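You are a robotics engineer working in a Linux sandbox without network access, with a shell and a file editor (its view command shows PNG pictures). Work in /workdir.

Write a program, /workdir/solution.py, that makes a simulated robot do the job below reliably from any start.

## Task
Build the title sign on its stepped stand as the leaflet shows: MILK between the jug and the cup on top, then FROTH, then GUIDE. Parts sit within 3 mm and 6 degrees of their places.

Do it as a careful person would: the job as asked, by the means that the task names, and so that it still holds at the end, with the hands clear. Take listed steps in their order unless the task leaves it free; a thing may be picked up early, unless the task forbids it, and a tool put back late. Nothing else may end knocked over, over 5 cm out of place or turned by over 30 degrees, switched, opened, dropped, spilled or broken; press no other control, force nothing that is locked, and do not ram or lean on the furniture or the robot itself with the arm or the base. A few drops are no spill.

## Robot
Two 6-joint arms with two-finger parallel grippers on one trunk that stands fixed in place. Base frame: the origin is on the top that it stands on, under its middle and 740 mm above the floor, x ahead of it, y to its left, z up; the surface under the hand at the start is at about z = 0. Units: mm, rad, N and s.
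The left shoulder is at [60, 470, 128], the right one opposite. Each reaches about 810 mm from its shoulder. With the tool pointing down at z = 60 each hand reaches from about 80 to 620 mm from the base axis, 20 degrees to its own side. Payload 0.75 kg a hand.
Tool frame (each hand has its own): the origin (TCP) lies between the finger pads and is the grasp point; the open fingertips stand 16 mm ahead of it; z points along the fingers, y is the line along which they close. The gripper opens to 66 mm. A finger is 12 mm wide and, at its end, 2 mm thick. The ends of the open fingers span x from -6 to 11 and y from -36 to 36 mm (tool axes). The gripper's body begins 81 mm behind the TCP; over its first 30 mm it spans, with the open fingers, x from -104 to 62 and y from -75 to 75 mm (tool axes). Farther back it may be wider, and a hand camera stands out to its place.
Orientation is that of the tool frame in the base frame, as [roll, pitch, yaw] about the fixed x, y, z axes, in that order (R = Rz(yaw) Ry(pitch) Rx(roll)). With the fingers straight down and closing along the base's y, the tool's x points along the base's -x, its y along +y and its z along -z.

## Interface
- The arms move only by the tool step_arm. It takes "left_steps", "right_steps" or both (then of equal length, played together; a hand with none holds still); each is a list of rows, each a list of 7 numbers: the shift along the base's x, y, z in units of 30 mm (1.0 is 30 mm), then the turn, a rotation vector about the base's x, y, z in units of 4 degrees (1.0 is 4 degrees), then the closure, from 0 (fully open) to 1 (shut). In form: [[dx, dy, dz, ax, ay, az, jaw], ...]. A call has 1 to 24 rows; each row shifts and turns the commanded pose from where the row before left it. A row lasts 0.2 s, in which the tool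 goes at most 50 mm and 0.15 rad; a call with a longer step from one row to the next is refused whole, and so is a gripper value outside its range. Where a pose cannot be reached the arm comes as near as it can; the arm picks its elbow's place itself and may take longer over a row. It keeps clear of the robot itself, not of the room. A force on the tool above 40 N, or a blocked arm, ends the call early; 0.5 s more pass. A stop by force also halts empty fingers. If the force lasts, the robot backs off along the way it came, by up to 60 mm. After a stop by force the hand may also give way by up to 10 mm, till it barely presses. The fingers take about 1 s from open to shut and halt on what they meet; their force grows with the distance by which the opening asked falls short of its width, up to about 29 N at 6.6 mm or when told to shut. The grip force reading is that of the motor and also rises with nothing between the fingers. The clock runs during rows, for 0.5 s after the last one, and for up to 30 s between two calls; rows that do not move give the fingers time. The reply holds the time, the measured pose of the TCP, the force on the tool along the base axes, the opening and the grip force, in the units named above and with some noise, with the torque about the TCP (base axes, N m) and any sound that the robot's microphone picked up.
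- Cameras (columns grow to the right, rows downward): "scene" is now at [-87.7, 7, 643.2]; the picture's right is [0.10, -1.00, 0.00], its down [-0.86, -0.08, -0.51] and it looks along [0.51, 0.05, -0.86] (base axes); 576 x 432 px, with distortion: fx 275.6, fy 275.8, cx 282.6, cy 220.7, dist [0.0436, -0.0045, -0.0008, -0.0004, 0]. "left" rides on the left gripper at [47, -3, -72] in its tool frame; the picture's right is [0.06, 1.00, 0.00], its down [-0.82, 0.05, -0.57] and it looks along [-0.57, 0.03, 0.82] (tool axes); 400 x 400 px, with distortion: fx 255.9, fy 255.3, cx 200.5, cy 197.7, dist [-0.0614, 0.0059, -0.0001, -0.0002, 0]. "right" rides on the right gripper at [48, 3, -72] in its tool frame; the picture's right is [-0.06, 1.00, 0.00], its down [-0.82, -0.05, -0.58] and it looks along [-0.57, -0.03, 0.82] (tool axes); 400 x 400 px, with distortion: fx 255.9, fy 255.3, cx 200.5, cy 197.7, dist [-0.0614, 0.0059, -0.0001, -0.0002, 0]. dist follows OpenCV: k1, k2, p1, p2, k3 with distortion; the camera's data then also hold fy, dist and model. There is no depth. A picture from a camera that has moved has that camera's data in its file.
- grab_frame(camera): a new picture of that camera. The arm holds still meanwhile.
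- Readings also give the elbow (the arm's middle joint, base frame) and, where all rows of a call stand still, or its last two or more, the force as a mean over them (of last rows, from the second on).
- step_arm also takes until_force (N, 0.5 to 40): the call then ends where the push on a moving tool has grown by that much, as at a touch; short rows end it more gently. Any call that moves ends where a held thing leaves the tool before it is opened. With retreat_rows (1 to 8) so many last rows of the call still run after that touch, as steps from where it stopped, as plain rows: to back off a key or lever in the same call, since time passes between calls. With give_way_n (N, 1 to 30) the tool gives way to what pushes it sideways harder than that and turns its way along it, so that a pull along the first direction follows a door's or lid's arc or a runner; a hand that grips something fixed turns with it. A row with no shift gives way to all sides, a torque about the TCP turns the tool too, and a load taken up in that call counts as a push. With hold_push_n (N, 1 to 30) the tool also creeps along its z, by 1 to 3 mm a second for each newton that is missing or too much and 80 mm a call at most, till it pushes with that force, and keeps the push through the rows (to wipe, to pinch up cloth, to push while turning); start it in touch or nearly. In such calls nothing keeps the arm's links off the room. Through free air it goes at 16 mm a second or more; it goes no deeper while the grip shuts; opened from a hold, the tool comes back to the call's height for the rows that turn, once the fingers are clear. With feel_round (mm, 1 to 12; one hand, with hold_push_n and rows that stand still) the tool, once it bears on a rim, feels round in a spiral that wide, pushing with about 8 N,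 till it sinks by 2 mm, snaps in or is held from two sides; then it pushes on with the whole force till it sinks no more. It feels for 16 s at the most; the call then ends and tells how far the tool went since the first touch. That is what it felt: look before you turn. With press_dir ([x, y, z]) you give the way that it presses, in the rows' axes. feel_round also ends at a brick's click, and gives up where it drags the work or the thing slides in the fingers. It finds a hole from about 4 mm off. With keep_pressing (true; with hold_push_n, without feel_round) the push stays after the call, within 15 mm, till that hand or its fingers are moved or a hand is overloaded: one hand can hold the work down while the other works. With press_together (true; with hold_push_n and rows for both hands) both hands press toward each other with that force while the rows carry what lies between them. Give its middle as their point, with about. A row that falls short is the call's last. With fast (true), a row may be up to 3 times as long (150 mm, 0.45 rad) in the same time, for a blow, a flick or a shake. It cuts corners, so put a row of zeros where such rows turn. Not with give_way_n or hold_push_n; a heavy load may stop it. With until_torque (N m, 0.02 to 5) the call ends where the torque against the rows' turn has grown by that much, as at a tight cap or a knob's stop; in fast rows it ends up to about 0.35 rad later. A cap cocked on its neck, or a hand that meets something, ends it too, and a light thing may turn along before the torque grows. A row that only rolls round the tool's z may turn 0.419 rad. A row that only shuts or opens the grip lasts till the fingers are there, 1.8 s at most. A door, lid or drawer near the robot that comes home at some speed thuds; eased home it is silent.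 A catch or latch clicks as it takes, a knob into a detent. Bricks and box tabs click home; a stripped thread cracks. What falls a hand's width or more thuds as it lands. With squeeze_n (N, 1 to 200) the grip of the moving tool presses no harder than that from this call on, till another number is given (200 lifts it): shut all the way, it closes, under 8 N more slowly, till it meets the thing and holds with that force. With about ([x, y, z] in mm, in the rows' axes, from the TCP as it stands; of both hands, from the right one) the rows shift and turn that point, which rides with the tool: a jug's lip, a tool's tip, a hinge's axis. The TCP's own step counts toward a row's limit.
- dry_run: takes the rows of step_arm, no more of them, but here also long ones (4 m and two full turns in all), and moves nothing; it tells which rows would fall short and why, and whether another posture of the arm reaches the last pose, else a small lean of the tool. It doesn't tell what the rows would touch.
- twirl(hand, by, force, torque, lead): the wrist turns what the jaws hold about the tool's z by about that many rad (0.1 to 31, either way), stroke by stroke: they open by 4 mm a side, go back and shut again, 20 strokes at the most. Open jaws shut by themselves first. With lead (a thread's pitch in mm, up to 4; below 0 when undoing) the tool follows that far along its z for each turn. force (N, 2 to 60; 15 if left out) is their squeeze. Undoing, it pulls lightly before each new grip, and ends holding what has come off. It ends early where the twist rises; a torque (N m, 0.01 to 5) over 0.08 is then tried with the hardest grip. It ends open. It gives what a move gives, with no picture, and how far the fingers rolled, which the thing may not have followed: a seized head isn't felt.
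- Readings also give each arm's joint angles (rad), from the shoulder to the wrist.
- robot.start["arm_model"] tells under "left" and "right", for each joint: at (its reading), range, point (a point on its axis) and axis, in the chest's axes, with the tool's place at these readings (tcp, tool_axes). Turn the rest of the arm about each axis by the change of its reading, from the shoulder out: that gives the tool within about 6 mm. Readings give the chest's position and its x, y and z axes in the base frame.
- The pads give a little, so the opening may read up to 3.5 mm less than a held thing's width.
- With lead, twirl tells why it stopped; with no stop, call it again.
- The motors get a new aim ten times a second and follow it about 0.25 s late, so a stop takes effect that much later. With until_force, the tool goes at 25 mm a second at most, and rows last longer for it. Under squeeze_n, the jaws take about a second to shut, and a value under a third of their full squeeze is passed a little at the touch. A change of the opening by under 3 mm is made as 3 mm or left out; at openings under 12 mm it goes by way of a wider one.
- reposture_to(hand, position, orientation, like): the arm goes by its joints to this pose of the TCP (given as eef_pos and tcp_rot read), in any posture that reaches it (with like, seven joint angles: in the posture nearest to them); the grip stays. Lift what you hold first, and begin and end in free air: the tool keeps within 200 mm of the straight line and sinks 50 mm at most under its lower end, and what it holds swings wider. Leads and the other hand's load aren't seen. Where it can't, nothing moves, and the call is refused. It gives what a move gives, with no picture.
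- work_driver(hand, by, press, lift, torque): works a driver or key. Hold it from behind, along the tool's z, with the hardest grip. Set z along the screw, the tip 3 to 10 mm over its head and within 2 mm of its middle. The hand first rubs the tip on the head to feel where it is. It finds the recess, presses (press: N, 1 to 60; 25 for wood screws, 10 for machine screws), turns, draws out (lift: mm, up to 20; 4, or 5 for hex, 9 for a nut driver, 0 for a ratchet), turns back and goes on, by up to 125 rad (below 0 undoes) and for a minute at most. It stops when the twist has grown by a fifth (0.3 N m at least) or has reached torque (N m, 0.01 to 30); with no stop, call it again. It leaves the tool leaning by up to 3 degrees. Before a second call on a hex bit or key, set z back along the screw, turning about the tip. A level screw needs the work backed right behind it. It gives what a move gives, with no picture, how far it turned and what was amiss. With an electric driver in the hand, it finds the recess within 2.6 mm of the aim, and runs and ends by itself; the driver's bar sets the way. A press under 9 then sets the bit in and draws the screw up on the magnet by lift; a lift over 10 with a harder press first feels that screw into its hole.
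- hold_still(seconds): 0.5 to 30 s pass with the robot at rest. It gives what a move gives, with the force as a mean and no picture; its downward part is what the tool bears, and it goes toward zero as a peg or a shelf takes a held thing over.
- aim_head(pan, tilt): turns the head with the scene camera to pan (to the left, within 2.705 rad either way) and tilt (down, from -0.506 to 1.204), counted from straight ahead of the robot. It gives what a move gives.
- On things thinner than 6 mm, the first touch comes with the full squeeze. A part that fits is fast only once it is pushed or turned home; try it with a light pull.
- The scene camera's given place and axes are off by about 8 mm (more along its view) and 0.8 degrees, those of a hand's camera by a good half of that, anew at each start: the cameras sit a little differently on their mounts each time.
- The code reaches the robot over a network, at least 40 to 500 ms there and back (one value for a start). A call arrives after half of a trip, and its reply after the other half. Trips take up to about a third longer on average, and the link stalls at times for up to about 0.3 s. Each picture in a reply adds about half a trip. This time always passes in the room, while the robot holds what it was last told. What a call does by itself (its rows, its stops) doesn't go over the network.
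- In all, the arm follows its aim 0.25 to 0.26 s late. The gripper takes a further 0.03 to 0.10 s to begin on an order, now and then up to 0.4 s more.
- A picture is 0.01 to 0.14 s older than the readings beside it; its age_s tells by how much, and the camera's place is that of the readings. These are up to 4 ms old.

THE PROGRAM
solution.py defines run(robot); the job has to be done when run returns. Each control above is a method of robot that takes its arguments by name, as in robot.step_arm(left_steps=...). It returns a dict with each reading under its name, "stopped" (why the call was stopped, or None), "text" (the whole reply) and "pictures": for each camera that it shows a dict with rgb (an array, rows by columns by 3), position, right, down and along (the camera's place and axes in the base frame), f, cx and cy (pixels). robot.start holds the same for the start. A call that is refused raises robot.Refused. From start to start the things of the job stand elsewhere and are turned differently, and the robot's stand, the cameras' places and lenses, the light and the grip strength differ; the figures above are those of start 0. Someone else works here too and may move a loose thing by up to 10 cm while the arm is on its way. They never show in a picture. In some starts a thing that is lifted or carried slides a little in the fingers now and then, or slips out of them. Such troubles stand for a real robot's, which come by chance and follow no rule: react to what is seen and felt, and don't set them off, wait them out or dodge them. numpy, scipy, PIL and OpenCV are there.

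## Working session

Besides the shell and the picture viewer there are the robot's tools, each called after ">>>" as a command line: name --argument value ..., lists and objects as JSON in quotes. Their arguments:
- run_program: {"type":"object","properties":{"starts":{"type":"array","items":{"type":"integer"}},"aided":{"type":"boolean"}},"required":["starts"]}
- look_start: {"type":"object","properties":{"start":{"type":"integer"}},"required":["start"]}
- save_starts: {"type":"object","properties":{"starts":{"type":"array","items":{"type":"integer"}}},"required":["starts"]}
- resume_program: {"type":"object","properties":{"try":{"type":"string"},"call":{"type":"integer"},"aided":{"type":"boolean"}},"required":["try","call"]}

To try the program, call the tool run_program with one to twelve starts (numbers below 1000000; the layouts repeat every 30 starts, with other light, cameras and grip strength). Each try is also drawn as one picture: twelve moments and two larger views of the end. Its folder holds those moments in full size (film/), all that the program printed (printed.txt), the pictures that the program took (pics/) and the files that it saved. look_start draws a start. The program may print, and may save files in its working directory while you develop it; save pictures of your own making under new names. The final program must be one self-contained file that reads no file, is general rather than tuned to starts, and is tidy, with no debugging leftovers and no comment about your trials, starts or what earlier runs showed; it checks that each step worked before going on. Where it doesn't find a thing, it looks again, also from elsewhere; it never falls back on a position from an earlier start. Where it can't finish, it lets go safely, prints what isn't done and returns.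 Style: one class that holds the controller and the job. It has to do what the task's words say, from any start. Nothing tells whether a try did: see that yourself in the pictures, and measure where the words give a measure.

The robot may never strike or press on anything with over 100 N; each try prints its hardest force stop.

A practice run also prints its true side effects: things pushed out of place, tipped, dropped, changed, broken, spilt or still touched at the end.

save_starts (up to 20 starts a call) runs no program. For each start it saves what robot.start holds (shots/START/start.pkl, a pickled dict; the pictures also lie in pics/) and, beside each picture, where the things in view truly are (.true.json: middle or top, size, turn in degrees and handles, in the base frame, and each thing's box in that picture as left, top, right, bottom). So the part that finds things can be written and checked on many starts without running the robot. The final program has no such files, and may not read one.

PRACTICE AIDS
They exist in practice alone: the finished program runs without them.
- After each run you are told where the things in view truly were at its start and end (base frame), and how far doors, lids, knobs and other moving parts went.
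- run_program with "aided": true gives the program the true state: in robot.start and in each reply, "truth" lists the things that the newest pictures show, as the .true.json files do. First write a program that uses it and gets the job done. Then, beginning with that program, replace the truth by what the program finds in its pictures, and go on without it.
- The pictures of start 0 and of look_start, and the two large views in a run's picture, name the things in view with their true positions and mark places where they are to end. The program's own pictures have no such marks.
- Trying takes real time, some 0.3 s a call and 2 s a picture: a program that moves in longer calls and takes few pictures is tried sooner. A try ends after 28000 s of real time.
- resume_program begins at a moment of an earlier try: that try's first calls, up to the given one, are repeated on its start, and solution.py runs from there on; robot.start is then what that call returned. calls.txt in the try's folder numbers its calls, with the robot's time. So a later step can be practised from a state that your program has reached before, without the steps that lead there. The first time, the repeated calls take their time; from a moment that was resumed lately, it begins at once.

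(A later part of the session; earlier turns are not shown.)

```bash
cd /workdir && cat src/h_survey.py src/i_plan.py
```

```text
    # ------------------------------------------------------------ surveying

    def locate(self, view, kind):
        """Looks for a stand, rack or rail in a head view; returns the best match and its score."""
        paint, *size = FOOTPRINTS[kind]
        mask = paint_masks(view)[paint] & ~silhouettes(view, self.things)
        doubt, best = spread(np.eye(4), (8, 8, 0.3), (0.05, 0.05, 3)), (0.0, None)
        for pose in footprint_matches(view, mask, *size, 12):
            if not within_reach(pose[:3, 3]):
                continue
            results = []
            for rival in ('rail5', 'rail6') if paint == 'tan' else (kind,):
                thing = make_thing(rival, pose)
                guesses = pose_guesses(view, [thing], self.things, [pose @ turn(z=a) for a in steps(9, 1.5)],
                                       level_slides(40, 2.5), 3)
                results.append(best_fit(view, thing, self.things, guesses, doubt)[1:] + (rival,))
            score, pose, winner = max(results, key=lambda result: result[0])
            if winner == kind and score > best[0]:
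                best = score, pose
            if best[0] > 0.6:
                break
        return best

    def locate_leaflet(self, view):
        leaflet = make_thing('leaflet', level(*self.stand.pose[:2, 3] + (140, 0), 0, -90))
        guesses = pose_guesses(view, [leaflet], self.things, [leaflet.pose @ turn(z=a) for a in steps(16, 2)],
                               level_slides(130, 5))
        return best_fit(view, leaflet, self.things, guesses, spread(np.eye(4), (10, 10, 3), (0.05, 0.05, 3)))[1:]

    def update_fixtures(self, view):
        """Adds the large things that a head view shows, and follows those that were moved."""
        for thing in self.showing(view, 60):
            if thing.kind in FOOTPRINTS and thing.parent is None and self.score(view, thing) < 0.33:
                everything = self.things
                self.things = [t for t in everything if not among(thing, ancestry(t))]
                score, pose = self.locate(view, thing.kind)
                self.things = everything
                if score > SEEN:
                    pose = min((pose, pose @ turn(z=180)), key=lambda p: apart(p, thing.pose)[1])
                    self.put_on_map(thing, pose, 10, 3)
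                    self.absorb(view)
                elif is_rail(thing):
                    self.take_off_map(thing)
        for kind in self.missing(('stand', 'leaflet', 'rail6', 'rail5', 'rack')):
            if kind != 'stand' and self.missing(['stand']):
                break
            score, pose = self.locate_leaflet(view) if kind == 'leaflet' else self.locate(view, kind)
            if score > SEEN:
                self.put_on_map(make_thing(kind, pose), pose, (25, 25, 2 if kind == 'leaflet' else 0.1),
                                (0.03, 0.03, 3))
                self.absorb(view)

    def head_survey(self, aims=HEAD_AIMS):
        """Looks over the table with the head, the arms out of the way."""
        self.park(*self.arms)
        views = []
        for aim in aims:
            views.append(self.head_view(*aim))
            self.update_fixtures(views[-1])
        if self.missing(['stand']):
            raise Setback('the stand is not in sight')
        self.update_clutter(views)
        return views

    def update_clutter(self, views):
        heights = []
        for view in views:
            known = silhouettes(view, self.things, 5) | (view.mask > 0)
            heights.append(clutter_heights(view, known))
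        self.clutter = np.max(heights, 0)
        self.clutter[norm(lattice(GRID_X, GRID_Y), axis=1).reshape(self.clutter.shape) < 70] = 0

    def calibrate(self, arm):
        """Looks at the stand from two sides, which tells how the arm's readings are off."""
        for aside in (-25, -80, -55):
            view = self.look_at(apply(self.stand.pose, (-50 * arm.side, -10, 60)), 250,
                                heading(self.stand.pose) + 90 + aside * arm.side, 55, [arm])
            if aside != -25 and self.score(view, self.stand) > SEEN:
                return
        raise Setback('the %s hand cannot make out the stand' % arm.name)

    def read_rack(self, view, rack):
        """Tells which of the missing pieces stand in a rack's free places."""
        kinds = self.missing(GLYPHS)
        seats = [rack.pose @ shift(x, y, RACK_HEIGHT) for x, y in RACK_SEATS]
        seats = [seat for seat in seats if all(apart(seat, t.pose)[0] > 15 for t in self.things)]
        evidence, fits, slides, found = np.zeros((len(seats), len(kinds))), {}, [], []
        for (i, seat), kind in product(enumerate(seats), set(kinds)):
            piece, turns = make_thing(kind, seat), (0,) if kind in SYMMETRIC else (0, 180)
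            guesses = pose_guesses(view, [piece], self.things, [seat @ turn(z=yaw) for yaw in turns],
                                   level_slides(10, 1))
            fits[i, kind] = best_fit(view, piece, self.things, guesses, spread(seat, *IN_RACK))
            evidence[i, [k == kind for k in kinds]] = max(fits[i, kind][0], 0)
        for i, k in zip(*linear_sum_assignment(evidence, maximize=True)):
            _, score, pose = fits[i, kinds[k]]
            if score > SEEN and evidence[i, k] > 0.85 * evidence[i].max():
                seat = seats[i] @ turn(z=180 * (apart(pose, seats[i])[1] > 90))
                found.append(self.put_on_map(make_thing(kinds[k], seat), seat, *IN_RACK, rack))
                slides.append((pose - seat)[:3, 3])
        if found:
            self.loosen(rack, 2, 1)
            self.refine(view, self.showing(view), rack, [frame(np.median(slides, 0)) @ rack.pose])
        for piece in found:
            if self.score(view, piece) < SEEN - 0.05:
                self.take_off_map(piece)

    def identify(self, view, sighting):
        """The missing pieces and their poses that a patch of colour could be, the likeliest first."""
        found = []
        for kind in set(self.missing(PAINTED[sighting.paint])):
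            piece = make_thing(kind, np.eye(4))
            for guess in resting_guesses(view, piece, self.things, sighting.pixel, 0):
                found.append(best_fit(view, piece, self.things, [guess], LOOSE) + (kind,))
        return sorted(found, key=lambda result: -result[0])

    def inspect(self, lead):
        """Has a close look at a sighting, from two sides; maps the piece if it is one."""
        views, found, place, azimuth = [], [], lead.place, None
        for _ in range(2):
            views.append(self.look_at(place, 160, azimuth, either_side=True))
            near = [s for s in sightings(views[-1], self.things)
                    if s.paint == lead.paint and norm(s.place - place) < 90]
            if not near:
                break
            sighting = max(near, key=lambda s: s.merit - norm(s.place - place) / 60)
            found += self.identify(views[-1], sighting)[:5]
            if not found or found[0][1] < 0.35:
                break
            place, azimuth = apply(found[0][2], (0, 0, 20)), heading(found[0][2]) + 90
            sight = unit(place - views[-1].pose[:3, 3])
            if found[0][1] > 0.72 and abs(sight @ found[0][2][:3, 1]) > 0.45:
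                break
        best = Record(evidence=0)
        for _, _, pose, kind in found:
            results = [best_fit(view, make_thing(kind, pose), self.things, [pose], LOOSE) for view in views]
            evidence = sum(max(result[0], -10) for result in results)
            if evidence > best.evidence and max(result[1] for result in results) > SEEN + 0.05:
                best = Record(evidence=evidence, kind=kind, pose=max(results, key=lambda r: r[1])[2])
        if best.evidence:
            self.put_on_map(make_thing(best.kind, best.pose), best.pose, 3, 4)
            self.absorb(views[-1])
        return views

    def find_pieces(self):
        """Maps the missing pieces: in the racks, where the head sees them, or behind things."""
        for aside in (0, 20):
            for rack in self.all_of('rack'):
                if len(self.missing(PAINTED['white'])) > aside / 20:
                    self.read_rack(self.look_at(middle(rack) + (0, 0, 25), 200,
                                                heading(rack.pose) + 90 + aside), rack)
        views, leads, tried, self.hints = self.head_survey(), self.hints, [], []
        unseen = np.array([p for p in lattice(GRID_X[::6], GRID_Y[::6], [25])
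                           if within_reach(p) and abs(p[1]) < 560 and clearance(p[None], self.things) > 5])
        unseen = unseen[cell_values(self.clutter, unseen) < 60]
        for _ in range(30):
            if not self.missing(GLYPHS):
                break
            for view in views:
                leads += sightings(view, self.things)
                in_view = in_sight(view, *project(view, unseen), 15)
                unseen = unseen[~in_view | hidden(view.pose[:3, 3], unseen, self.things)]
            leads = [lead for lead in leads if self.missing(PAINTED[lead.paint])
                     and all(norm(lead.place - old.place) > 35 or lead.paint != old.paint for old in tried)
                     and all(norm((lead.place - middle(t))[:2]) > 25 for t in self.all_of(*PAINTED[lead.paint]))]
            leads.sort(key=lambda lead: norm(lead.place - middle(self.stand)) / 500 - lead.merit)
            views = []
            try:
                if leads and (leads[0].merit - norm(leads[0].place - middle(self.stand)) / 500 > 0.7
                              or not len(unseen)):
                    tried.append(leads[0])
                    views = self.inspect(leads[0])
                elif len(unseen):
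                    crowd = (norm(unseen[:, None] - unseen, axis=2) < 90).sum(1).clip(0, 12)
                    spot = unseen[(norm(unseen - middle(self.stand), axis=1) - 15 * crowd).argmin()]
                    unseen = unseen[norm(unseen - spot, axis=1) > 30]
                    views = [self.look_at(spot, 230, slope=65)]
                else:
                    break
            except Setback as setback:
                print('While searching:', setback)
        if tried:
            self.head_survey()

    # ------------------------------------------------------------ planning

    def seat_poses(self, seat):
        """The poses that a part may have in a seat; a rail may lie either way round."""
        row, slot = seat
        if slot is None:
            return [self.stand.pose @ shift(0, *STEP_SEATS[row]) @ turn(z=yaw) for yaw in (0, 180)]
        rail = self.placed[row, None]
        reversed_ = rail.pose[:3, 0] @ self.stand.pose[:3, 0] < 0
        return [rail.pose @ turn(z=180 * reversed_) @ shift(slot_x(slot, len(ROWS[row])), 0, RAIL_HEIGHT)]

    def reach_cost(self, arm, *tools):
        """How awkward these tool poses are for the arm; infinite if one is out of reach."""
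        cost = 0.0
        for tool in tools:
            joints = self.joints(arm, tool)
            if joints is None or joints[2] < 0.45:
                return np.inf
            cramped = 200 - norm((tool[:3, 3] - shoulder(arm.side))[:2])
            cost = max(cost, 12 * max(0, 1 - joints[2]) ** 2 + 8 * max(0, abs(joints[5]) - 2.6)
                       + max(0, cramped) / 6 + 20 * max(0, 0.45 - joints[4]))
        return cost

    def crowding_cost(self, tool, width, play, but):
        """How near the hand comes to other things, its fingers shut and open."""
        things = [thing for thing in self.things + self.obstacles if not among(thing, but)]
        shut, wide = (apply(tool, hand_points(width + extra)) for extra in (0, play))
        room = min(clearance(wide, things), wide[:, 2].min())
        if room < -1:
            return np.inf
        clutter = (wide[:, 2] - 0.7 * cell_values(self.clutter, wide)).min()
        return max(0, 5 - room) ** 2 / 2 + max(0, 1 - clearance(shut, things)) + max(0, -clutter) / 2

    def resting_cost(self, arm, grip, part, pose):
        """The cost of a grip on a part that rests at this pose."""
        tool = pose @ (grip.entry if pose is part.pose else grip.pose)
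        cost = self.reach_cost(arm, tool, shift(z=45) @ tool)
        if cost < np.inf:
            cost += self.crowding_cost(tool, grip.width, OPEN_TO_TAKE, [part])
        if cost < 30 and norm((tool[:3, 3] - shoulder(arm.side))[:2]) < 200:
            rows = self.rows(arm, [self.joints(arm, tool)])
            cost += 40 * ('fall short' in self.robot.dry_run(**{arm.name + '_steps': rows})['text'])
        return cost

    def seating_cost(self, arm, grip, part, pose):
        if grip.facing == 0:
            return np.inf
        tool, rail = pose @ grip.pose, is_rail(part)
        hover = shift(z=40) @ pose @ tipped(grip.facing, 0 if rail else 5) @ grip.pose
        cost = self.reach_cost(arm, tool, shift(z=40) @ tool, hover)
        if cost < np.inf:
            cost += self.crowding_cost(tool, grip.width, OPEN_TO_LEAVE, [part] + [self.stand] * rail)
        return cost

    def free_spots(self, part):
        """Poses in which the part could stand on bare table, with the cost of being hemmed in."""
        others = [thing for thing in self.things + self.obstacles if thing is not part]
        outline, spots = box_points(part.shape.low, part.shape.high, 14), []
        for x, y, yaw in product(range(110, 420, 35), steps(315, 35), range(0, 360, 30)):
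            pose = level(x, y, -part.shape.low[2], yaw)
            points = apply(pose, outline)
            if not cell_values(self.clutter, points).any():
                room = clearance(points, others)
                if room > 12:
                    spots.append((max(0, 50 - room) / 10 + np.hypot(x - 220, y) / 200, pose))
        return sorted(spots, key=lambda spot: spot[0])

    def ways(self, cost_of, choices, seat):
        """The feasible ones of the (arm, grip, part, pose) choices, the cheapest first."""
        found = []
        for arm, grip, part, pose in choices:
            cost = grip.cost + cost_of(arm, grip, part, pose)
            cost += 3 * self.failures[seat, arm.name, grip.facing] + 8 * self.failures[seat, arm.name, id(grip)]
            if cost < np.inf:
                found.append(Record(cost=cost, arm=arm, grip=grip, part=part, pose=pose))
        return sorted(found, key=lambda way: way.cost)

    def plan(self, seat):
        """The next move toward filling a seat: straight there, or to a spot for a better grip."""
        goals, grips, arm = self.seat_poses(seat), GRIPS[kind_for(seat)], self.holder
        if arm:
            starts = [Record(cost=0, arm=arm, grip=arm.grip, part=arm.held)]
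        else:
            starts = self.ways(self.resting_cost, [(arm, grip, part, part.pose) for arm, grip, part
                                                   in product(self.arms, grips, self.spare(seat))], seat)
        best = Record(cost=np.inf)
        for start, goal in product(starts, goals):
            if start.cost < best.cost:
                cost = start.cost + self.seating_cost(start.arm, start.grip, start.part, goal)
                if cost < best.cost:
                    best = Record(cost=cost, start=start, goal=goal, final=True)
        if starts and starts[0].cost + REGRIP_COST < best.cost:
            ends = self.ways(self.seating_cost, product(self.arms, grips, [starts[0].part], goals), seat)
            best = self.best_spot(starts, ends, best)
        if best.cost == np.inf:
            raise Setback('no way to bring the %s to its place' % kind_for(seat))
        return best

    def best_spot(self, starts, ends, best):
        """The cheapest move to the table from which one of the ends can follow, if it beats `best`."""
        def varied(ways):
            firsts = {}
            for way in ways:
                firsts.setdefault((way.arm.name, tuple(way.grip.pose[:3, 2].round(1))), way)
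            return list(firsts.values())[:8]

        def cheapest(ways, pose, limit):
            found = np.inf, None
            for way in ways:
                if way.cost < min(found[0], limit):
                    cost = way.cost + self.resting_cost(way.arm, way.grip, way.part, pose)
                    found = min(found, (cost, way), key=lambda item: item[0])
            return found

        starts, ends = varied(starts), varied(ends)
        for cost, pose in self.free_spots(starts[0].part) if ends else ():
            allowance = best.cost - REGRIP_COST - cost - 1
            if allowance < starts[0].cost + ends[0].cost:
                break
            first, start = cheapest(starts, pose, allowance - ends[0].cost)
            second = cheapest(ends, pose, allowance - first)[0] if first < np.inf else np.inf
            if first + second < allowance:
                best = Record(cost=REGRIP_COST + cost + first + second, start=start, goal=pose, final=False)
        return best
```

```bash
cd /workdir && cat src/j_handle.py src/k_job.py devpart.py main_full.py harness.py; cat st.py dd.py t22.py
```

```text
    # ------------------------------------------------------------ handling

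    def check(self, arm, thing):
        if not self.confirm(self.look(arm), thing):
            raise Setback('the %s is not where it was' % thing.kind)

    def lose(self, part, place):
        """Takes a part off the map, to be looked for near this place first."""
        self.take_off_map(part)
        self.hints += [Record(paint=paint, place=np.r_[place[:2], 25], merit=2.0)
                       for paint, kinds in PAINTED.items() if part.kind in kinds]

    def offset(self, arm, pose):
        """The held part's pose, seen from the given one."""
        return inv(pose) @ self.tool(arm) @ arm.hold

    def take(self, arm, part, grip):
        """Grips a part and lifts it clear."""
        def aim(height):
            return shift(z=height) @ part.pose @ grip.entry

        arm.grip, arm.opening = grip, grip.width + OPEN_TO_TAKE
        self.travel(arm, aim(45))
        for height in (22, 18):
            if not self.confirm(self.look(arm), part):
                self.lose(part, middle(part))
                raise Setback('the %s is not where it was' % part.kind)
            self.settle(arm, aim(height), 2, tries=2)
        if norm(self.settle(arm, aim(0), 1.2)) > 5:
            raise Setback('the fingers did not get down around the %s' % part.kind)
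        self.set_jaws(arm, 0)
        if abs(arm.width + 0.8 - grip.width) > 2.5:
            self.set_jaws(arm, grip.width + OPEN_TO_TAKE)
            self.loosen(part, 3, 5)
            raise Setback('the fingers did not close on the %s' % part.kind)
        ideal = inv(grip.pose)
        arm.held, arm.hold = part, nudge(ideal, gap(inv(self.tool(arm)) @ part.pose, ideal) * (1, 0, 1, 0, 1, 0))
        if part.parent is not None:
            self.loosen(list(ancestry(part))[-1], 1, 0.5)
        self.take_off_map(part)
        self.glide(arm, [shift(z=18) @ self.tool(arm), shift(z=45) @ self.tool(arm)])
        self.look(arm)

    def release(self, arm, pose, doubt, parent=None):
        """Lets go of the part at this pose and draws back; returns a view of it."""
        part, arm.held = arm.held, None
        self.put_on_map(part, pose, *doubt, parent)
        self.set_jaws(arm, arm.grip.width + OPEN_TO_LEAVE)
        self.glide(arm, [shift(z=18) @ self.tool(arm), shift(z=40) @ self.tool(arm)])
        self.set_jaws(arm, 50)
        return self.look(arm)

    def set_down(self, arm, pose):
        """Stands the held part on the table."""
        def aim(height):
            return shift(z=height) @ pose @ inv(arm.hold)

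        part = arm.held
        self.travel(arm, aim(30))
        self.look(arm)
        self.settle(arm, aim(8), 2, apply(arm.hold, (0, 0, part.shape.low[2])), 3)
        for depth in (6, 10):
            self.glide(arm, [aim(-depth)], 3, False)
            height = self.offset(arm, pose)[2, 3]
            if height > 3 - depth:
                break
        if height > 5:
            raise Setback('something is under the %s' % part.kind)
        rest = self.tool(arm) @ arm.hold
        view = self.release(arm, level(*rest[:2, 3], pose[2, 3], heading(rest)), ((2, 2, 0.3), (0.3, 0.3, 2)))
        if not self.confirm(view, part):
            self.lose(part, middle(part))
            raise Setback('the %s did not stay standing' % part.kind)

    def come_over(self, arm, aim, support):
        """Brings the held part over its support, looking first from above the whole stand."""
        lowest = apply(aim() @ arm.hold, arm.held.shape.low)[2]
        top = max(apply(thing.pose, thing.shape.high)[2] for thing in self.family(self.stand))
        joints = self.joints(arm, aim())
        high = None if joints is None else self.raised(arm, joints, top + 15 - lowest)
        if high is not None and top > lowest:
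            self.travel(arm, self.tool(arm, high))
            self.check(arm, self.stand)
        self.travel(arm, aim())
        self.check(arm, support)

    def insert_piece(self, arm, seat):
        """Dips a corner of the tab into the slot, slides it into the slot's corner and rights it."""
        rail, facing = self.placed[seat[0], None], arm.grip.facing

        def aim(x, y, height, tip=5):
            return (self.seat_poses(seat)[0] @ shift(facing * x, -y, height + TAB) @ tipped(facing, tip)
                    @ inv(arm.hold))

        def standing_out():
            return self.offset(arm, self.seat_poses(seat)[0])[2, 3]

        self.come_over(arm, lambda: aim(-1.5, -1.5, 22), rail)
        for _ in range(4):
            self.glide(arm, [aim(-1.5, -1.5, 5)])
            self.check(arm, rail)
            self.settle(arm, aim(-1.5, -1.5, 4), 0.8, apply(arm.hold, (0, 0, -TAB)))
            self.glide(arm, [aim(-1.5, -1.5, -3), aim(2.5, 2.5, -4), aim(2, 2, -8, 3)], 3, False)
            for radius in (2, 4):
                if standing_out() > TAB - 3:
                    self.glide(arm, [aim(x, y, -6, 3) for x, y in circle(radius)], 3, False)
            if standing_out() <= TAB - 3:
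                self.glide(arm, [aim(0, 0, -TAB - 2, 0)], 3, False)
                if standing_out() > 1:
                    self.glide(arm, [aim(x, y, -TAB - 5, 0) for x, y in circle(1.5) + [(0, 0)]], 3, False)
                self.look(arm)
                if standing_out() < 2:
                    return self.release(arm, self.seat_poses(seat)[0], IN_SLOT, rail)
            self.glide(arm, [shift(z=TAB + 6 - standing_out()) @ self.tool(arm)], 6)
        raise Setback('the %s does not go into its slot' % arm.held.kind)

    def seat_rail(self, arm, seat, goal):
        """Lowers the rail on to its pegs and rubs it round till both holes have dropped over them."""
        stand, way_round = self.stand, turn(z=180 * (goal[:3, 0] @ self.stand.pose[:3, 0] < 0))

        def aim(x, y, height, yaw=0.0, roll=4):
            return (self.seat_poses(seat)[0] @ shift(x, y, height) @ turn(x=roll * (seat[0] > 0), z=yaw)
                    @ way_round @ inv(arm.hold))

        def heights():
            return apply(self.offset(arm, self.seat_poses(seat)[0]), [(-PEG_X, 0, 0), (PEG_X, 0, 0)])[:, 2]

        self.come_over(arm, lambda: aim(0, 0, 36), stand)
        for _ in range(4):
            self.glide(arm, [aim(0, 0, 19)])
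            self.check(arm, stand)
            self.settle(arm, aim(0, 0, 18), 0.8, arm.hold[:3, 3])
            self.glide(arm, [aim(0, 0, 5)], 3, False)
            for radius in (1.5, 3, 4.5, 3, 1.5):
                if heights().mean() < 2.5:
                    break
                depth = heights().mean() - 7
                self.glide(arm, [aim(x, y, depth, 0.4 * (-1) ** i) for i, (x, y) in enumerate(circle(radius))],
                           3, False)
            self.glide(arm, [aim(0, 0, max(heights().mean() - 6, -3), roll=2)], 3, False)
            self.look(arm)
            if heights().max() < 4:
                return self.release(arm, self.seat_poses(seat)[0] @ way_round, ON_PEGS, stand)
            self.glide(arm, [shift(z=19 - heights().min()) @ self.tool(arm)], 6)
            self.look(arm)
        raise Setback('the rail does not go over its pegs')

    def misfit(self, view, seat):
        """Fits a placed part freely; returns its score, its pose and whether that is off its seat."""
        part = self.placed[seat]
        others = [thing for thing in self.things if thing is not part]
        doubt = spread(part.pose, 2, (2, 1, 1) if is_rail(part) else 3)
        _, score, pose = best_fit(view, make_thing(part.kind, part.pose), others,
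                                  [shift(z=height) @ part.pose for height in (0, 4, 8, 12)], doubt)
        distance, angle = min(apart(pose, goal) for goal in self.seat_poses(seat))
        return score, pose, distance > 2.5 or angle > 5

    # ------------------------------------------------------------ the job

    @property
    def holder(self):
        return next((arm for arm in self.arms if arm.held), None)

    def spare(self, seat):
        return [part for part in self.all_of(kind_for(seat)) if not among(part, self.placed.values())]

    def survey(self):
        self.head_survey()
        for arm in self.arms:
            self.calibrate(arm)
        self.find_pieces()

    def fill(self, seat):
        """Brings a part to a seat, by way of the table if the grip has to change."""
        if not self.holder and not self.spare(seat):
            self.head_survey() if seat[1] is None else self.find_pieces()
            if not self.spare(seat):
                raise Setback('the %s cannot be found' % kind_for(seat))
        for _ in range(4):
            move = self.plan(seat)
            arm, part, grip = move.start.arm, move.start.part, move.start.grip
            self.failures.update([(seat, arm.name, grip.facing), (seat, arm.name, id(grip))])
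            if not arm.held:
                self.take(arm, part, grip)
            if move.final:
                view = self.seat_rail(arm, seat, move.goal) if seat[1] is None else self.insert_piece(arm, seat)
                self.placed[seat] = part
                return self.accept(seat, [view])
            self.set_down(arm, move.goal)
            self.failures.subtract([(seat, arm.name, grip.facing), (seat, arm.name, id(grip))])
        raise Setback('no good grip on the %s' % kind_for(seat))

    def accept(self, seat, views):
        """Keeps a part as placed only if the views show it in its seat."""
        part = self.placed[seat]
        score, pose, off = max((self.misfit(view, seat) for view in views), key=lambda result: result[0])
        if score < SEEN:
            self.lose(part, middle(part))
            raise Setback('the %s is not to be seen in its place' % part.kind)
        if off:
            del self.placed[seat]
            self.put_on_map(part, pose, (1, 1, 1), (1, 1, 1), part.parent)
            raise Setback('the %s does not sit right' % part.kind)

    def recover(self):
        """Draws the hands up and looks the table over again."""
        for arm in self.arms:
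            above = None if arm.parked else self.raised(arm, arm.joints, 40)
            if above is not None:
                self.follow(arm, [above], 12)
        self.head_survey()

    def persist(self, step, *arguments, tries=6):
        """Runs a step, and again after each setback; tells whether it got done."""
        for attempt in range(tries):
            try:
                if attempt:
                    self.recover()
                step(*arguments)
                return True
            except Setback as setback:
                print('Setback:', setback)
        return False

    def build(self):
        self.persist(self.survey)
        for seat in SEATS:
            if seat[1] is None or (seat[0], None) in self.placed:
                self.persist(self.fill, seat)
        self.persist(self.park, *self.arms)
        print('Not done:', [kind_for(seat) for seat in SEATS if seat not in self.placed])

# ======================= development only
import os, json, pickle, time, io, sys, traceback
np.set_printoptions(precision=2,suppress=True,linewidth=220)
def draw(view,things,scale=2,blockers=None):
    im=cv2.resize(view.rgb[:,:,::-1].copy(),None,fx=scale,fy=scale,interpolation=cv2.INTER_CUBIC)
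    if things:
        e=visible_edges(view,things,blockers or things)
        for p,o in zip(e.pixels,e.owner):
            cv2.circle(im,tuple(int(x) for x in np.round(((p+.5)*scale-.5)*4)),3,(255,0,255) if things[o].parent is view else (0,0,255),-1,cv2.LINE_AA,2)
    return np.ascontiguousarray(im[::-1,::-1]) if view.size[0]==400 else im
def grid(ims,cols,out='/workdir/tmp/a.png'):
    ims=list(ims)
    while len(ims)%cols: ims.append(ims[0]*0)
    cv2.imwrite(out,np.vstack([np.hstack(ims[i:i+cols]) for i in range(0,len(ims),cols)]))
class P(pickle.Pickler):
    def persistent_id(s,o):
        if type(o) is Record:
            for k,v in SHAPES.items():
                if v is o: return ('shape',k)
            if hasattr(o,'facing'):
                for k,v in GRIPS.items():
                    for i,g in enumerate(v):
                        if g is o: return ('grip',k,i)
class U(pickle.Unpickler):
    def persistent_load(s,p): return SHAPES[p[1]] if p[0]=='shape' else GRIPS[p[1]][p[2]]
def fmt(T): return '(%.0f %.0f %.0f y%.0f t%.0f)'%(*T[:3,3],heading(T),np.arccos(np.clip(T[2,2],-1,1))/DEG)
def g6(a,b): g=gap(inv(b)@a,np.eye(4)); return np.r_[g[:3],g[3:]/DEG].round(1)
class Link:
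    def __init__(s,robot): s.r=robot; s.start=robot.start; s.Refused=robot.Refused; s.calls=0; s.time=0
    def __getattr__(s,name):
        def call(**k):
            s.calls+=1; r=getattr(s.r,name)(**k); s.time=r.get('time',s.time)
            if r.get('stopped'): LOG('STOP call',s.calls,r['stopped'][:150])
            return r
        return call
def LOG(*a):
    with open('log.txt','a') as f: print(*a,file=f)
class Dev(SignBuilder):
    n=0; pending=None
    def dump(s,name,*extra):
        d={k:v for k,v in s.__dict__.items() if k not in('robot','pending')}; d['clutter']=s.clutter.astype(np.uint16)
        keep=[(v,v.image,v.edge_maps) for v in list(extra)+[a.held.parent for a in s.arms if a.held and a.held.parent] if hasattr(v,'image')]
        for v,_,_ in keep: v.image=v.edge_maps=None
        with open(name+'.pkl','wb') as f: P(f).dump((d,extra))
        for v,a,b in keep: v.image=a; v.edge_maps=b
    @classmethod
    def load(c,path,robot=None):
        s=c.__new__(c); d,extra=U(open(path,'rb')).load(); s.__dict__.update(d); s.robot=robot; s.clutter=s.clutter.astype(float)
        for v in extra:
            if hasattr(v,'rgb'): v.image=v.rgb.astype(np.float32)
        return (s,*extra)
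    def save(s,view,name=''):
        im=draw(view,s.things+view.riders); cv2.putText(im,'%d %s'%(view.n,name),(5,24),0,.8,(0,255,255),2)
        cv2.imwrite('d%03d.jpg'%view.n,im,[1,85])
    def snap(s,arm):
        v=super().snap(arm); v.n=s.n; s.n+=1; s.dump('v%03d'%v.n,v); return v
    def absorb(s,v):
        first=not hasattr(v,'p0')
        if not hasattr(v,'n'): v.n=s.n; s.n+=1; s.dump('v%03d'%v.n,v)
        if first: v.p0=v.pose
        super().absorb(v); th=s.showing(v); name=[f.name for f in traceback.extract_stack() if f.name not in('absorb','look','look_at','head_view')][-1]
        if th:
            sc,c=agreement(v,th,s.things+v.riders)
            if first or v.arm: LOG('  view',v.n,v.arm.name[0] if v.arm else 'h',name,'c%d t%.0f'%(s.robot.calls,s.robot.time),'sc %.2f'%(sc@c/c.sum()),g6(v.pose,v.p0),'low:',*['%s %.2f/%d'%(t.kind,a,b) for t,a,b in zip(th,sc,c) if a<.5 and b>25])
        v.name=name; s.save(v,name)
    def track_held(s,v):
        h=v.arm.hold; sc=super().track_held(v); LOG('     held %.2f'%sc,g6(v.arm.hold,h)); s.save(v,getattr(v,'name','')); return sc
    def confirm(s,v,t):
        a=s.score(v,t); r=super().confirm(v,t); LOG('     confirm',t.kind,'%.2f -> %.2f'%(a,s.score(v,t))); s.save(v,'confirm '+t.kind); return r
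    def identify(s,v,g):
        r=super().identify(v,g); LOG('     identify',*['%s %.0f %.2f %s;'%(k,e,sc,fmt(p)) for e,sc,p,k in r[:4]]); return r
    def inspect(s,lead):
        LOG(' inspect',lead.paint,lead.place.round(),'%.1f'%lead.merit); return super().inspect(lead)
    def put_on_map(s,t,pose,*a,**k):
        if t.state is None: LOG('     + %s %s'%(t.kind,fmt(pose)))
        return super().put_on_map(t,pose,*a,**k)
    def o6(s,arm,pose): g=gap(s.offset(arm,pose),np.eye(4)); return np.r_[g[:3],g[3:]/DEG].round(1)
    goal=None
    def plan(s,seat):
        t0=time.process_time(); s.dump('plan%03d'%s.n); m=super().plan(seat); g=m.start.grip
        LOG('PLAN c%d t%.0f'%(s.robot.calls,s.robot.time),seat,kind_for(seat),m.start.arm.name,'final' if m.final else 'spot '+fmt(m.goal),'cost %.1f f%d lean %.0f at'%(m.cost,g.facing,np.arccos(-g.entry[2,2])/DEG),apply(g.pose,FINGERTIP).round(),'cpu %.1f'%(time.process_time()-t0)); s.seat=seat; return m
    def settle(s,arm,pose,*a,**k):
        c=s.robot.calls; m=super().settle(arm,pose,*a,**k); LOG('     settle',m.round(1),s.robot.calls-c); return m
    def glide(s,arm,poses,pace=12.,free=True):
        super().glide(arm,poses,pace,free)
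        if not free and arm.held:
            G=min(s.seat_poses(s.seat),key=lambda p:apart(p,s.tool(arm)@arm.hold)[1]) if s.goal is None else s.goal
            a=gap(inv(G)@poses[-1]@arm.hold,np.eye(4)); LOG('     press%d'%len(poses),a[:3].round(1),'->',s.o6(arm,G))
    def set_jaws(s,arm,o):
        super().set_jaws(arm,o)
        if o==0: LOG('     shut',arm.width)
    def set_down(s,arm,pose):
        s.goal=pose
        try: super().set_down(arm,pose)
        finally: s.goal=None
    def misfit(s,v,seat):
        r=super().misfit(v,seat); G=min(s.seat_poses(seat),key=lambda p:apart(p,r[1])[1]); LOG('     misfit',kind_for(seat),'%.2f'%r[0],g6(r[1],G),r[2]); return r
def print(*a,_p=print,**k):
    if 'file' not in k: LOG('PRINT',*a)
    _p(*a,**k)
def run(robot):
    s=Dev(Link(robot))
    try: s.build()
    except Exception: print(traceback.format_exc()[-900:])
    s.dump('end'); print('t',s.robot.time,'calls',s.robot.calls,'views',s.n,'cpu %.0f'%time.process_time())
from core import *
exec(open('/workdir/devpart.py').read())
import glob,types
def kind_of(name):
    if name.startswith('letter'): return name[-1].upper()
    for k,v in (('jug','jug'),('cup picture','cup'),('five-slot','rail5'),('six-slot','rail6'),('sign stand','stand'),('rack','rack')):
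        if k in name: return v
def truth_things(items):
    out=[]
    for t in items:
        k=kind_of(t['name'])
        if not k or t['size'][0] not in(34,280,284,188): continue
        c=np.array(t['centre']); R=turn(z=t['yaw'])@turn(x=t['tilt'] if t['tilt']>60 else 0)
        if k in GLYPHS: P=frame(c)@R@shift(z=(11-t['size'][2]/2))
        else: P=level(c[0],c[1],t['foot_top_z'][0],t['yaw'])
        out.append((k,P))
    return out
def seed(n):
    st=pickle.load(open('/workdir/shots/%d/start.pkl'%n,'rb')); s=Dev(types.SimpleNamespace(start=st,calls=0,time=0,dry_run=lambda **k:{'text':''})); seen=[]
    for f in glob.glob('/workdir/shots/%d/pics/*.true.json'%n):
        d=json.load(open(f))
        for k,P in truth_things(d['things']):
            if all(apart(P,Q)[0]>3 for _,Q in seen): seen.append((k,P))
    for names in ('DEFGHIIK','LMO_TU__'):
        k,P=next((k,P) for k,P in seen if k in names and k!='I' and len(k)==1)
        R=P@inv(shift(*RACK_SEATS[names.index(k)],20)); R[2,3]=0
        seen.append(('rack',R))
        for k,q in zip(names.replace('O_','OR' if not any(k=='R' for k,_ in seen) and n%3 else 'O_'),RACK_SEATS):
            if k!='_' and all(apart(R@shift(*q,20),Q)[0]>8 for _,Q in seen): seen.append((k,R@shift(*q,20)))
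    for k,P in seen: SignBuilder.put_on_map(s,make_thing(k,P),P,1,1)
    v=make_view(st['pictures']['scene']); sc,P=s.locate_leaflet(v); SignBuilder.put_on_map(s,make_thing('leaflet',P),P,1,1)
    return s,v
"""compact per-part summary of a run's log: st.py RUNGLOB [filter]"""
import sys,glob,re
for d in sorted(glob.glob('/workdir/runs/'+sys.argv[1])):
    print('==',d.split('/')[-1]); cur=None; out=[]; view=0
    for l in open(d+'/log.txt'):
        w=l.split()
        if not w: continue
        if w[0]=='view': view=w[1]
        if w[0]=='PLAN':
            m=re.match(r'PLAN (c\d+) t\d+ \(.*?\) (\S+) (\S)\S+ (final|spot)(.*) cost (\S+) f(\S+) lean (\S+)',l)
            out.append('%s v%s %s %s%s f%s/%s:'%(m[1],view,m[2],m[3],'' if m[4]=='final' else ' SPOT',m[7],m[8]))
        elif not out: out.append('')
        elif w[0]=='confirm' and float(w[4])<.55: out[-1]+=' ?%s%s@%s'%(w[1][:2],w[4][1:],view)
        elif w[0]=='held' and float(w[1])<.55: out[-1]+=' ?held%s@%s'%(w[1][1:],view)
        elif w[0].startswith('press'): out[-1]+=' %s%.0f'%('' if w[0] in('press1','press3') else 'o',float(l.split('->')[1].replace('[',' ').replace(']',' ').split()[2]))
        elif w[0]=='misfit': out[-1]+=' =%s%s'%(w[2][1:],' OFF@'+view if w[-1]=='True' else '')
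        elif w[0]=='PRINT': out[-1]+=' !'+' '.join(w[2:9])+'@'+str(view)
        elif w[0]=='STOP': out[-1]+=' STOP'+w[2]
    for o in out:
        if len(sys.argv)<3 or re.search(sys.argv[2],o): print(o[:230])
"""dd.py cols size RUN:idx,idx ...  (prefix r = raw picture)"""
import sys,cv2,glob
from harness import *
sz=int(sys.argv[2]); ims=[]
for a in sys.argv[3:]:
    r,idx=a.split(':'); run=glob.glob('/workdir/runs/'+r)[0]
    for i in idx.split(','):
        if i[0]=='r':
            s,v=Dev.load(f'{run}/v{int(i[1:]):03d}.pkl'); im=draw(v,[])
        else: im=cv2.imread(f'{run}/d{int(i):03d}.jpg')
        ims.append(cv2.resize(im,(sz,sz),interpolation=cv2.INTER_AREA))
grid(ims,int(sys.argv[1]))
from harness import *
os.chdir('/workdir/tmp')
def go(s,arm,pose,name,msg):
    for o in s.arms:
        if o is not arm: o.joints=s.joints(o,shift(230,470*o.side,300)@DOWN)
    j=s.joints(arm,pose)
    try: s.route(arm,j)
    except Setback: msg.append('[noway %s]'%name)
    arm.joints=j
for n in map(int,sys.argv[1:]):
    s,v=seed(n); msg=[]; t0=time.time(); rel=0
    for seat in SEATS:
        k=kind_for(seat)
        if not s.spare(seat): msg.append(k+'?'); continue
        for _ in range(3):
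            try: m=s.plan(seat)
            except (Setback,KeyError) as e: msg.append(k+'!!!'); break
            a,p,g=m.start.arm,m.start.part,m.start.grip
            a.opening=a.width=g.width+16; go(s,a,shift(z=45)@p.pose@g.entry,'pick',msg)
            a.held,a.hold,a.grip=p,inv(g.pose),g; a.opening=a.width=g.width; s.take_off_map(p); go(s,a,shift(z=35)@m.goal@g.pose,'put',msg)
            a.held=None; s.put_on_map(p,m.goal,1,1,s.stand if m.final else None)
            if not m.final: msg.append('%s>%s%.0f'%(k,a.name[0],m.cost)); rel+=1
            else:
                s.placed[seat]=p
                if m.cost>9: msg.append('%s=%s%.0f'%(k,a.name[0],m.cost))
                break
    print(n,'%.0fs'%(time.time()-t0),'relays',rel,*msg,flush=True)
```

View /workdir/start0/pics/000_scene.png

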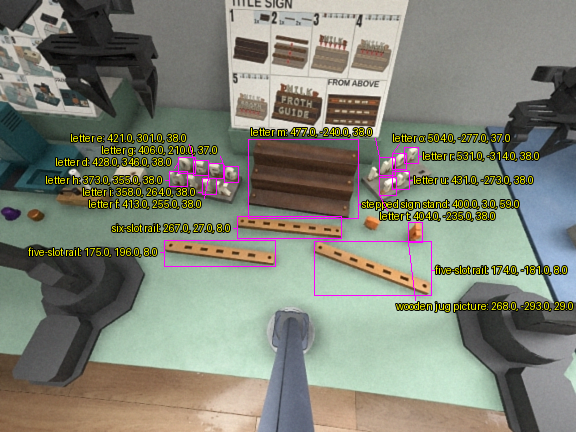

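```bash
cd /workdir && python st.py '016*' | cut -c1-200
```

```text
== 016_start0

c42 v17 rail5 l f-1/0: 11 o4 o-0 -0 =.83
c73 v25 rail5 r f1/10: ?st.44@29 !the stand is not where it was@29
c92 v32 rail5 r f1/10: ?st.42@33 !the stand is not where it was@33
c102 v36 rail5 r f1/10: ?st.48@37 !the stand is not where it was@37
c112 v40 rail5 r f1/10: ?st.52@41 ?st.52@43 8 o3 o2 0 =.89
c130 v45 rail6 r f1/20: ?ra.03@47 !the rail6 is not where it was@47
c142 v50 rail6 l f-1/20: ?st.18@54 !the stand is not where it was@54
c161 v57 rail6 l f-1/20: ?st.39@58 !the stand is not where it was@58
c171 v61 rail6 l f-1/20: ?st.50@62 !the stand is not where it was@62
c181 v65 rail6 l f-1/20: ?st.42@66 !the stand is not where it was@66
c191 v69 rail6 l f-1/20: ?st.51@70 ?st.48@71 !the stand is not where it was@71
c195 v71 O l f-1/20: ?ra.44@74 !the rail5 is not where it was@74
c209 v77 O l f-1/20: ?ra.43@79 !the rail5 is not where it was@79
c221 v82 O l f-1/20: ?ra.38@84 !the rail5 is not where it was@84
c233 v87 O l f-1/20: ?ra.39@89 !the rail5 is not where it was@89
c245 v92 O l f-1/20: ?ra.42@94 !the rail5 is not where it was@94
c257 v97 O l f-1/20: ?ra.45@99 !the rail5 is not where it was@99
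c261 v99 R l f-1/20: ?ra.47@101 !the rail5 is not where it was@101
c273 v104 R l f-1/20: ?ra.52@106 ?ra.34@107 !the rail5 is not where it was@107
c287 v110 R l f-1/20: ?ra.43@112 !the rail5 is not where it was@112
c299 v115 R l f-1/20: ?ra.39@117 !the rail5 is not where it was@117
c311 v120 R l f-1/20: ?ra.45@122 !the rail5 is not where it was@122
c323 v125 R l f-1/20: ?ra.46@127 !the rail5 is not where it was@127
c327 v127 T l f-1/20: ?ra.23@130 !the rail5 is not where it was@130
c341 v133 T l f-1/20: ?ra.27@135 !the rail5 is not where it was@135
c353 v138 T l f-1/20: ?ra.26@140 !the rail5 is not where it was@140
c365 v143 T l f-1/20: ?ra.29@145 !the rail5 is not where it was@145
c377 v148 T l f-1/20: ?ra.32@150 !the rail5 is not where it was@150
c389 v153 T l f-1/20: ?ra.38@155 !the rail5 is not where it was@155
c393 v155 F l f-1/20: ?ra.32@157 !the rail5 is not where it was@157
c405 v160 F l f-1/20: ?ra.00@162 !the rail5 is not where it was@162
c417 v165 F l f-1/20: ?ra.29@167 !the rail5 is not where it was@167
c429 v170 F l f-1/20: ?ra.28@172 !the rail5 is not where it was@172
c441 v175 F l f-1/20: ?ra.36@177 !the rail5 is not where it was@177
c453 v180 F l f-1/20: ?ra.34@182 !the rail5 is not where it was@182
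c457 v182 H l SPOT f-1/20: 0
c465 v184 H l f-1/38: 6 0 =.84
c491 v192 I l f-1/10: 11 o7 0 =.80
c519 v200 U r f1/10: 8 1 =.80
c546 v208 D l f-1/10: 5 0 =.80
c570 v216 G l f1/0: 12 o10 o9 6 1 o1 =.75 OFF@225 !the G does not sit right@225
c610 v228 G l f-1/0: ?ra.51@233 ?ra.50@234 !the rail5 is not where it was@234
c636 v237 G l f-1/0: ?ra.47@239 !the rail5 is not where it was@239
c648 v242 G l f-1/0: ?ra.44@244 !the rail5 is not where it was@244
c660 v247 G l f-1/0: ?ra.51@249 ?ra.46@250 !the rail5 is not where it was@250
c674 v253 G l f-1/0: ?ra.44@256 !the rail5 is not where it was@256
c680 v256 E l SPOT f-1/0: 1
c689 v258 E l f-1/20: 8 0 =.83 !done: ['rail6', 'I', 'L', 'M', 'K', 'jug',@266 !1356.1 calls 717 views 267 cpu 205@266
== 016_start1

c44 v18 rail5 r f1/0: 8 o3 o1 0 =.86
c71 v26 rail5 r f1/10: 8 o4 o1 -0 =.87
c105 v34 rail6 r f1/20: 8 o4 o2 1 =.89
c131 v41 I l SPOT f1/0: 1
c152 v46 I r f1/30: 6 1 =.84
c182 v53 L r f1/20: 12 o10 o10 4 1 =.88
c215 v62 M r f1/30: 2 1 =.93
c240 v70 K r f1/38: 3 -0 =.88
c266 v78 jug r f1/38: ?st.54@82 7 0 =.86 !no way to bring the cup to@86 !no way to bring the cup to@89 !no way to bring the cup to@92 !no way to bring the cup to@95 !no way to bring the cup to@98 !no 
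c327 v101 O r f-1/0: 3 1 =.89
c356 v109 R r f1/10: 5 -0 =.88
c386 v117 T r f1/0: ?ra.21@122 !the rail5 is not where it was@122
c408 v125 T r f1/0: ?ra.32@127 !the rail5 is not where it was@127
c420 v130 T r f1/0: ?ra.28@132 !the rail5 is not where it was@132
c432 v135 T r f1/0: ?ra.27@137 !the rail5 is not where it was@137
c444 v140 T r f1/0: ?ra.33@142 !the rail5 is not where it was@142
c456 v145 T r f1/0: ?ra.27@147 !the rail5 is not where it was@147
c460 v147 F r SPOT f1/0: 1
c468 v149 F l f-1/30: ?ra.33@154 !the rail5 is not where it was@154
c494 v157 F l f-1/30: ?ra.32@159 !the rail5 is not where it was@159
c506 v162 F l f-1/30: ?ra.33@164 !the rail5 is not where it was@164
c518 v167 F l f-1/30: ?ra.32@169 !the rail5 is not where it was@169
c530 v172 F l f-1/30: ?ra.36@174 !the rail5 is not where it was@174
c542 v177 F l f-1/30: ?ra.37@179 !the rail5 is not where it was@179
c546 v179 H l SPOT f-1/30: 1
c555 v181 H l SPOT f1/10: 0
c576 v186 H r f-1/10: ?ra.25@191 !the rail5 is not where it was@191
c602 v194 H r f-1/10: ?ra.25@196 !the rail5 is not where it was@196
c614 v199 H r f-1/10: ?ra.25@201 !the rail5 is not where it was@201
c626 v204 H r f-1/10: ?ra.25@206 !the rail5 is not where it was@206
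c638 v209 H r f-1/10: ?ra.25@211 !the rail5 is not where it was@211
c650 v214 H r f-1/10: ?ra.29@216 !the rail5 is not where it was@216
c654 v216 I r f-1/10: 3 1 =.90
c669 v221 U r f1/10: 6 -0 =.87
c695 v229 D l SPOT f1/0: 1
c715 v234 D r f1/0: 5 0 =.85
c747 v242 G l f-1/10: 7 1 =.84
c778 v250 E l SPOT f1/0: ?held.54@253 -1
c796 v255 E r f1/0: 5 0 =.90 !done: ['cup', 'T', 'F', 'H']@263 !1711.2 calls 826 views 264 cpu 158@263
== 016_start11

c63 v18 rail5 r f1/0: ?ra.43@19 !the rail5 is not where it was@19
c94 v22 rail5 l f-1/10: ?st.52@27 13 o10 o5 o1 1 =.84
c145 v30 rail5 r f-1/10: 11 o5 o2 1 =.88
c176 v38 rail6 r f1/20: ?st.38@42 !the stand is not where it was@42
c196 v45 rail6 r f1/20: ?st.54@46 4 o1 1 =.89
c210 v49 I l f-1/30: 12 o8 1 =.73
c235 v56 L r f1/20: 12 o11 o11 5 1 o1 =.88
c270 v65 M r f1/38: 8 1 =.90
c293 v73 K l f-1/38: 9 o7 9 o1 =.79
c321 v81 jug r f1/38: ?st.42@85 !the stand is not where it was@85
c342 v88 jug r f1/38: 4 0 =.89
c374 v93 cup r SPOT f0/49: STOP379 !the arm was stopped: stopped in row@94 !no clear way@94
c406 v97 cup r SPOT f0/49: !no clear way@97
c430 v100 cup r SPOT f0/49: !no clear way@100
c454 v103 cup r SPOT f0/49: !no clear way@103
c478 v106 cup r SPOT f0/49: !no clear way@106
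c478 v106 O r f1/10: ?st.50@110 !the stand is not where it was@110
c500 v113 O r f1/10: ?st.48@114 !the stand is not where it was@114
c510 v117 O r f1/10: STOP511 !the part slipped out of the fingers@117 !searching: no place to look from@129 !searching: no place to look from@129 !searching: no place to look from@135 !searching: no p
c778 v226 R r f1/10: ?st.52@230 3 1 o1 =.81 OFF@234 !the R does not sit right@234
c815 v237 R l f-1/10: ?ra.34@242 !the rail5 is not where it was@242
c838 v245 R l f-1/10: ?st.51@246 ?ra.33@247 !the rail5 is not where it was@247
c850 v250 R l f-1/10: ?st.47@251 !the stand is not where it was@251
c860 v254 R l f-1/10: ?st.54@255 ?ra.37@256 !the rail5 is not where it was@256
c872 v259 R l f-1/10: ?st.51@260 ?ra.34@261 !the rail5 is not where it was@261
c876 v261 T l SPOT f-1/10: 1
c886 v263 T r f1/0: ?ra.25@268 !the rail5 is not where it was@268
c908 v271 T r f1/0: ?ra.35@273 !the rail5 is not where it was@273
c920 v276 T r f1/0: ?ra.39@278 !the rail5 is not where it was@278
c932 v281 T r f1/0: ?ra.38@283 !the rail5 is not where it was@283
c944 v286 T r f1/0: ?ra.41@288 !the rail5 is not where it was@288
c956 v291 T r f1/0: ?ra.38@293 !the rail5 is not where it was@293
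c960 v293 F r SPOT f1/0: 1
c968 v295 F l f-1/0: ?st.46@299 !the stand is not where it was@299
c992 v302 F l f-1/0: ?st.46@303 !the stand is not where it was@303
c1002 v306 F l f-1/0: ?st.46@307 !the stand is not where it was@307
c1012 v310 F l f-1/0: ?st.46@311 !the stand is not where it was@311
c1022 v314 F l f-1/0: ?st.47@315 !the stand is not where it was@315
c1032 v318 F l f-1/0: ?st.44@319 !the stand is not where it was@319
c1034 v319 H l SPOT f-1/0: -0
c1042 v321 H l SPOT f1/20: 0
c1061 v326 H r f-1/10: ?ra.21@331 !the rail5 is not where it was@331
c1085 v334 H r f-1/10: ?ra.23@336 !the rail5 is not where it was@336
c1097 v339 H r f-1/10: ?ra.21@341 !the rail5 is not where it was@341
c1109 v344 H r f-1/10: ?ra.22@346 !the rail5 is not where it was@346
c1121 v349 H r f-1/10: ?ra.22@351 !the rail5 is not where it was@351
c1133 v354 H r f-1/10: ?ra.25@356 !the rail5 is not where it was@356
c1137 v356 I r f-1/10: 11 o11 o6 0 =.83
c1154 v361 U r f1/10: 12 o6 0 =.86
c1182 v369 D l f-1/20: 5 1 =.86
c1209 v377 G l f-1/20: 3 0 =.85
c1232 v385 E l f-1/30: 4 0 =.79 !done: ['cup', 'O', 'R', 'T', 'F', 'H']@393 !1929.4 calls 1259 views 394 cpu 281@393
```

```bash
cd /workdir && grep -h misfit runs/016_*/log.txt | awk '{$1="";print}' | head -40; grep -n -B12 -A2 "True" runs/016_start0/log.txt | cut -c1-170 | head -30
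```

```text
 rail5 0.83 [-0.5 0.1 -0.3 0.3 -0.1 0.4] False
 rail5 0.89 [-0.3 -0.4 -0. -0.1 0.1 0.3] False
 H 0.84 [ 0.9 0.4 0.2 -0.5 -0.4 0.8] False
 I 0.80 [-0.8 -0.2 1.3 -0.1 -0.4 0.2] False
 U 0.80 [-0.1 0.2 0.7 0.1 0. -0.1] False
 D 0.80 [ 0.3 0. 1.3 0.3 -1.2 -0.1] False
 G 0.75 [0. 0.6 3.2 0. 1.3 0.1] True
 E 0.83 [-0.3 0.3 1.3 0.2 -0.6 0.8] False
 rail5 0.86 [-0.3 -0.7 -0.9 -0.2 0.4 -0.1] False
 rail5 0.87 [-0.6 -0.6 -0.5 -0.3 0.2 -0.1] False
 rail6 0.89 [ 0.3 -0.3 0.4 -0.5 -0. 0. ] False
 I 0.84 [-0.2 0.3 0.4 0.3 0.4 -0.9] False
 L 0.88 [0.7 0.3 0.8 0. 0.3 0.4] False
 M 0.93 [ 0. 0.2 0.4 -0.2 0.1 -0.7] False
 K 0.88 [-0.3 0.4 0.4 0. 0.6 -0.1] False
 jug 0.86 [-0.4 0.4 -0. -0. -0.1 -0.3] False
 O 0.89 [-0.5 0.3 0.6 -0.4 0.4 -0.2] False
 R 0.88 [-0.3 1. 0.8 -0.3 0.8 -1. ] False
 I 0.90 [ 0. -0.3 0.6 -0.3 0.1 0.2] False
 U 0.87 [-0.3 -0.2 0.5 -0.4 0.2 -0.2] False
 D 0.85 [ 0.1 -0.3 0.5 -0.4 -0.2 -0.5] False
 G 0.84 [-0.2 0.3 1. -0.2 -0. 0.7] False
 E 0.90 [ 0.5 -0.1 0.4 -0.3 0. -0.3] False
 rail5 0.84 [ 0.3 -0.6 -0.2 -0.2 -0.2 0.1] False
 rail5 0.88 [ 0. 0.7 -0.2 -0.1 -0.1 0. ] False
 rail6 0.89 [ 0.2 -0.3 0.4 -0.5 -0. 0.2] False
 I 0.73 [ 0.1 0.3 0.8 0.1 -0.5 0.4] False
 L 0.88 [-0.1 0.5 0.6 0.1 0.5 -0.2] False
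 M 0.90 [ 0.8 0.3 0.7 -0.2 -0. -0.3] False
 K 0.79 [-1.4 -0.1 0.4 -0.1 0.6 -0.8] False
 jug 0.89 [ 0.5 0.6 0.4 -0. 0.5 -0.4] False
 R 0.81 [ 0. 1. 3.3 -0.2 1. -0.4] True
 I 0.83 [-0.1 -0.7 -0. -0.9 -0.1 0. ] False
 U 0.86 [ 0.5 -0.2 0.3 -0.4 -0. -0.6] False
 D 0.86 [ 0.1 -0.2 0.9 -0.2 -0.4 0.2] False
 G 0.85 [-0.8 -0.2 1.5 -0.3 -0.6 0.3] False
 E 0.79 [ 0.3 -0. 0.7 -0.4 -0.4 0.2] False
590-     press9 [ 2.6 -0.6  5.6] -> [ 2.1  1.2 10.4  3.2  2.7 -0.1]
591-     press9 [ 4.6 -0.6  5.6] -> [ 4.7  0.6  9.4  3.   2.8 -0.2]
592-  view 223 l check c592 t1134 sc 0.74 [-0.1 -0.3 -0.2 -0.1 -0.  -0.1] low:
593-     held 0.78 [-8.5  0.   0.7 -0.  11.6 -0.1]
594-     confirm rail5 0.77 -> 0.77
595-     settle [ 0.1 -0.  -0.4] 2
596-     press3 [ 2.6 -2.6  3.6] -> [ 0.5 -0.3  5.8  3.2  2.8  0.1]
597-     press1 [ 0. -0. -2.] -> [ 1.4  0.3  1.3  0.3 -0.6 -0. ]
598-     press10 [ 0.  0. -5.] -> [ 1.8  1.2  1.3  0.3 -0.8 -0.1]
599-  view 224 l insert_piece c598 t1150 sc 0.73 [ 0.5  0.6  0.1  0.1 -0.1 -0. ] low:
600-     held 0.73 [-1.   0.1  0.2  0.   1.5 -0.2]
601-  view 225 l release c602 t1155 sc 0.73 [ 0.2  0.6 -0.1  0.1 -0.1 -0.1] low:
602:     misfit G 0.75 [0.  0.6 3.2 0.  1.3 0.1] True
603-PRINT Setback: the G does not sit right
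604-  view 226 h head_survey c606 t1163 sc 0.75 [-0.1  0.7 -0.6  0.  -0.   0. ] low:
```

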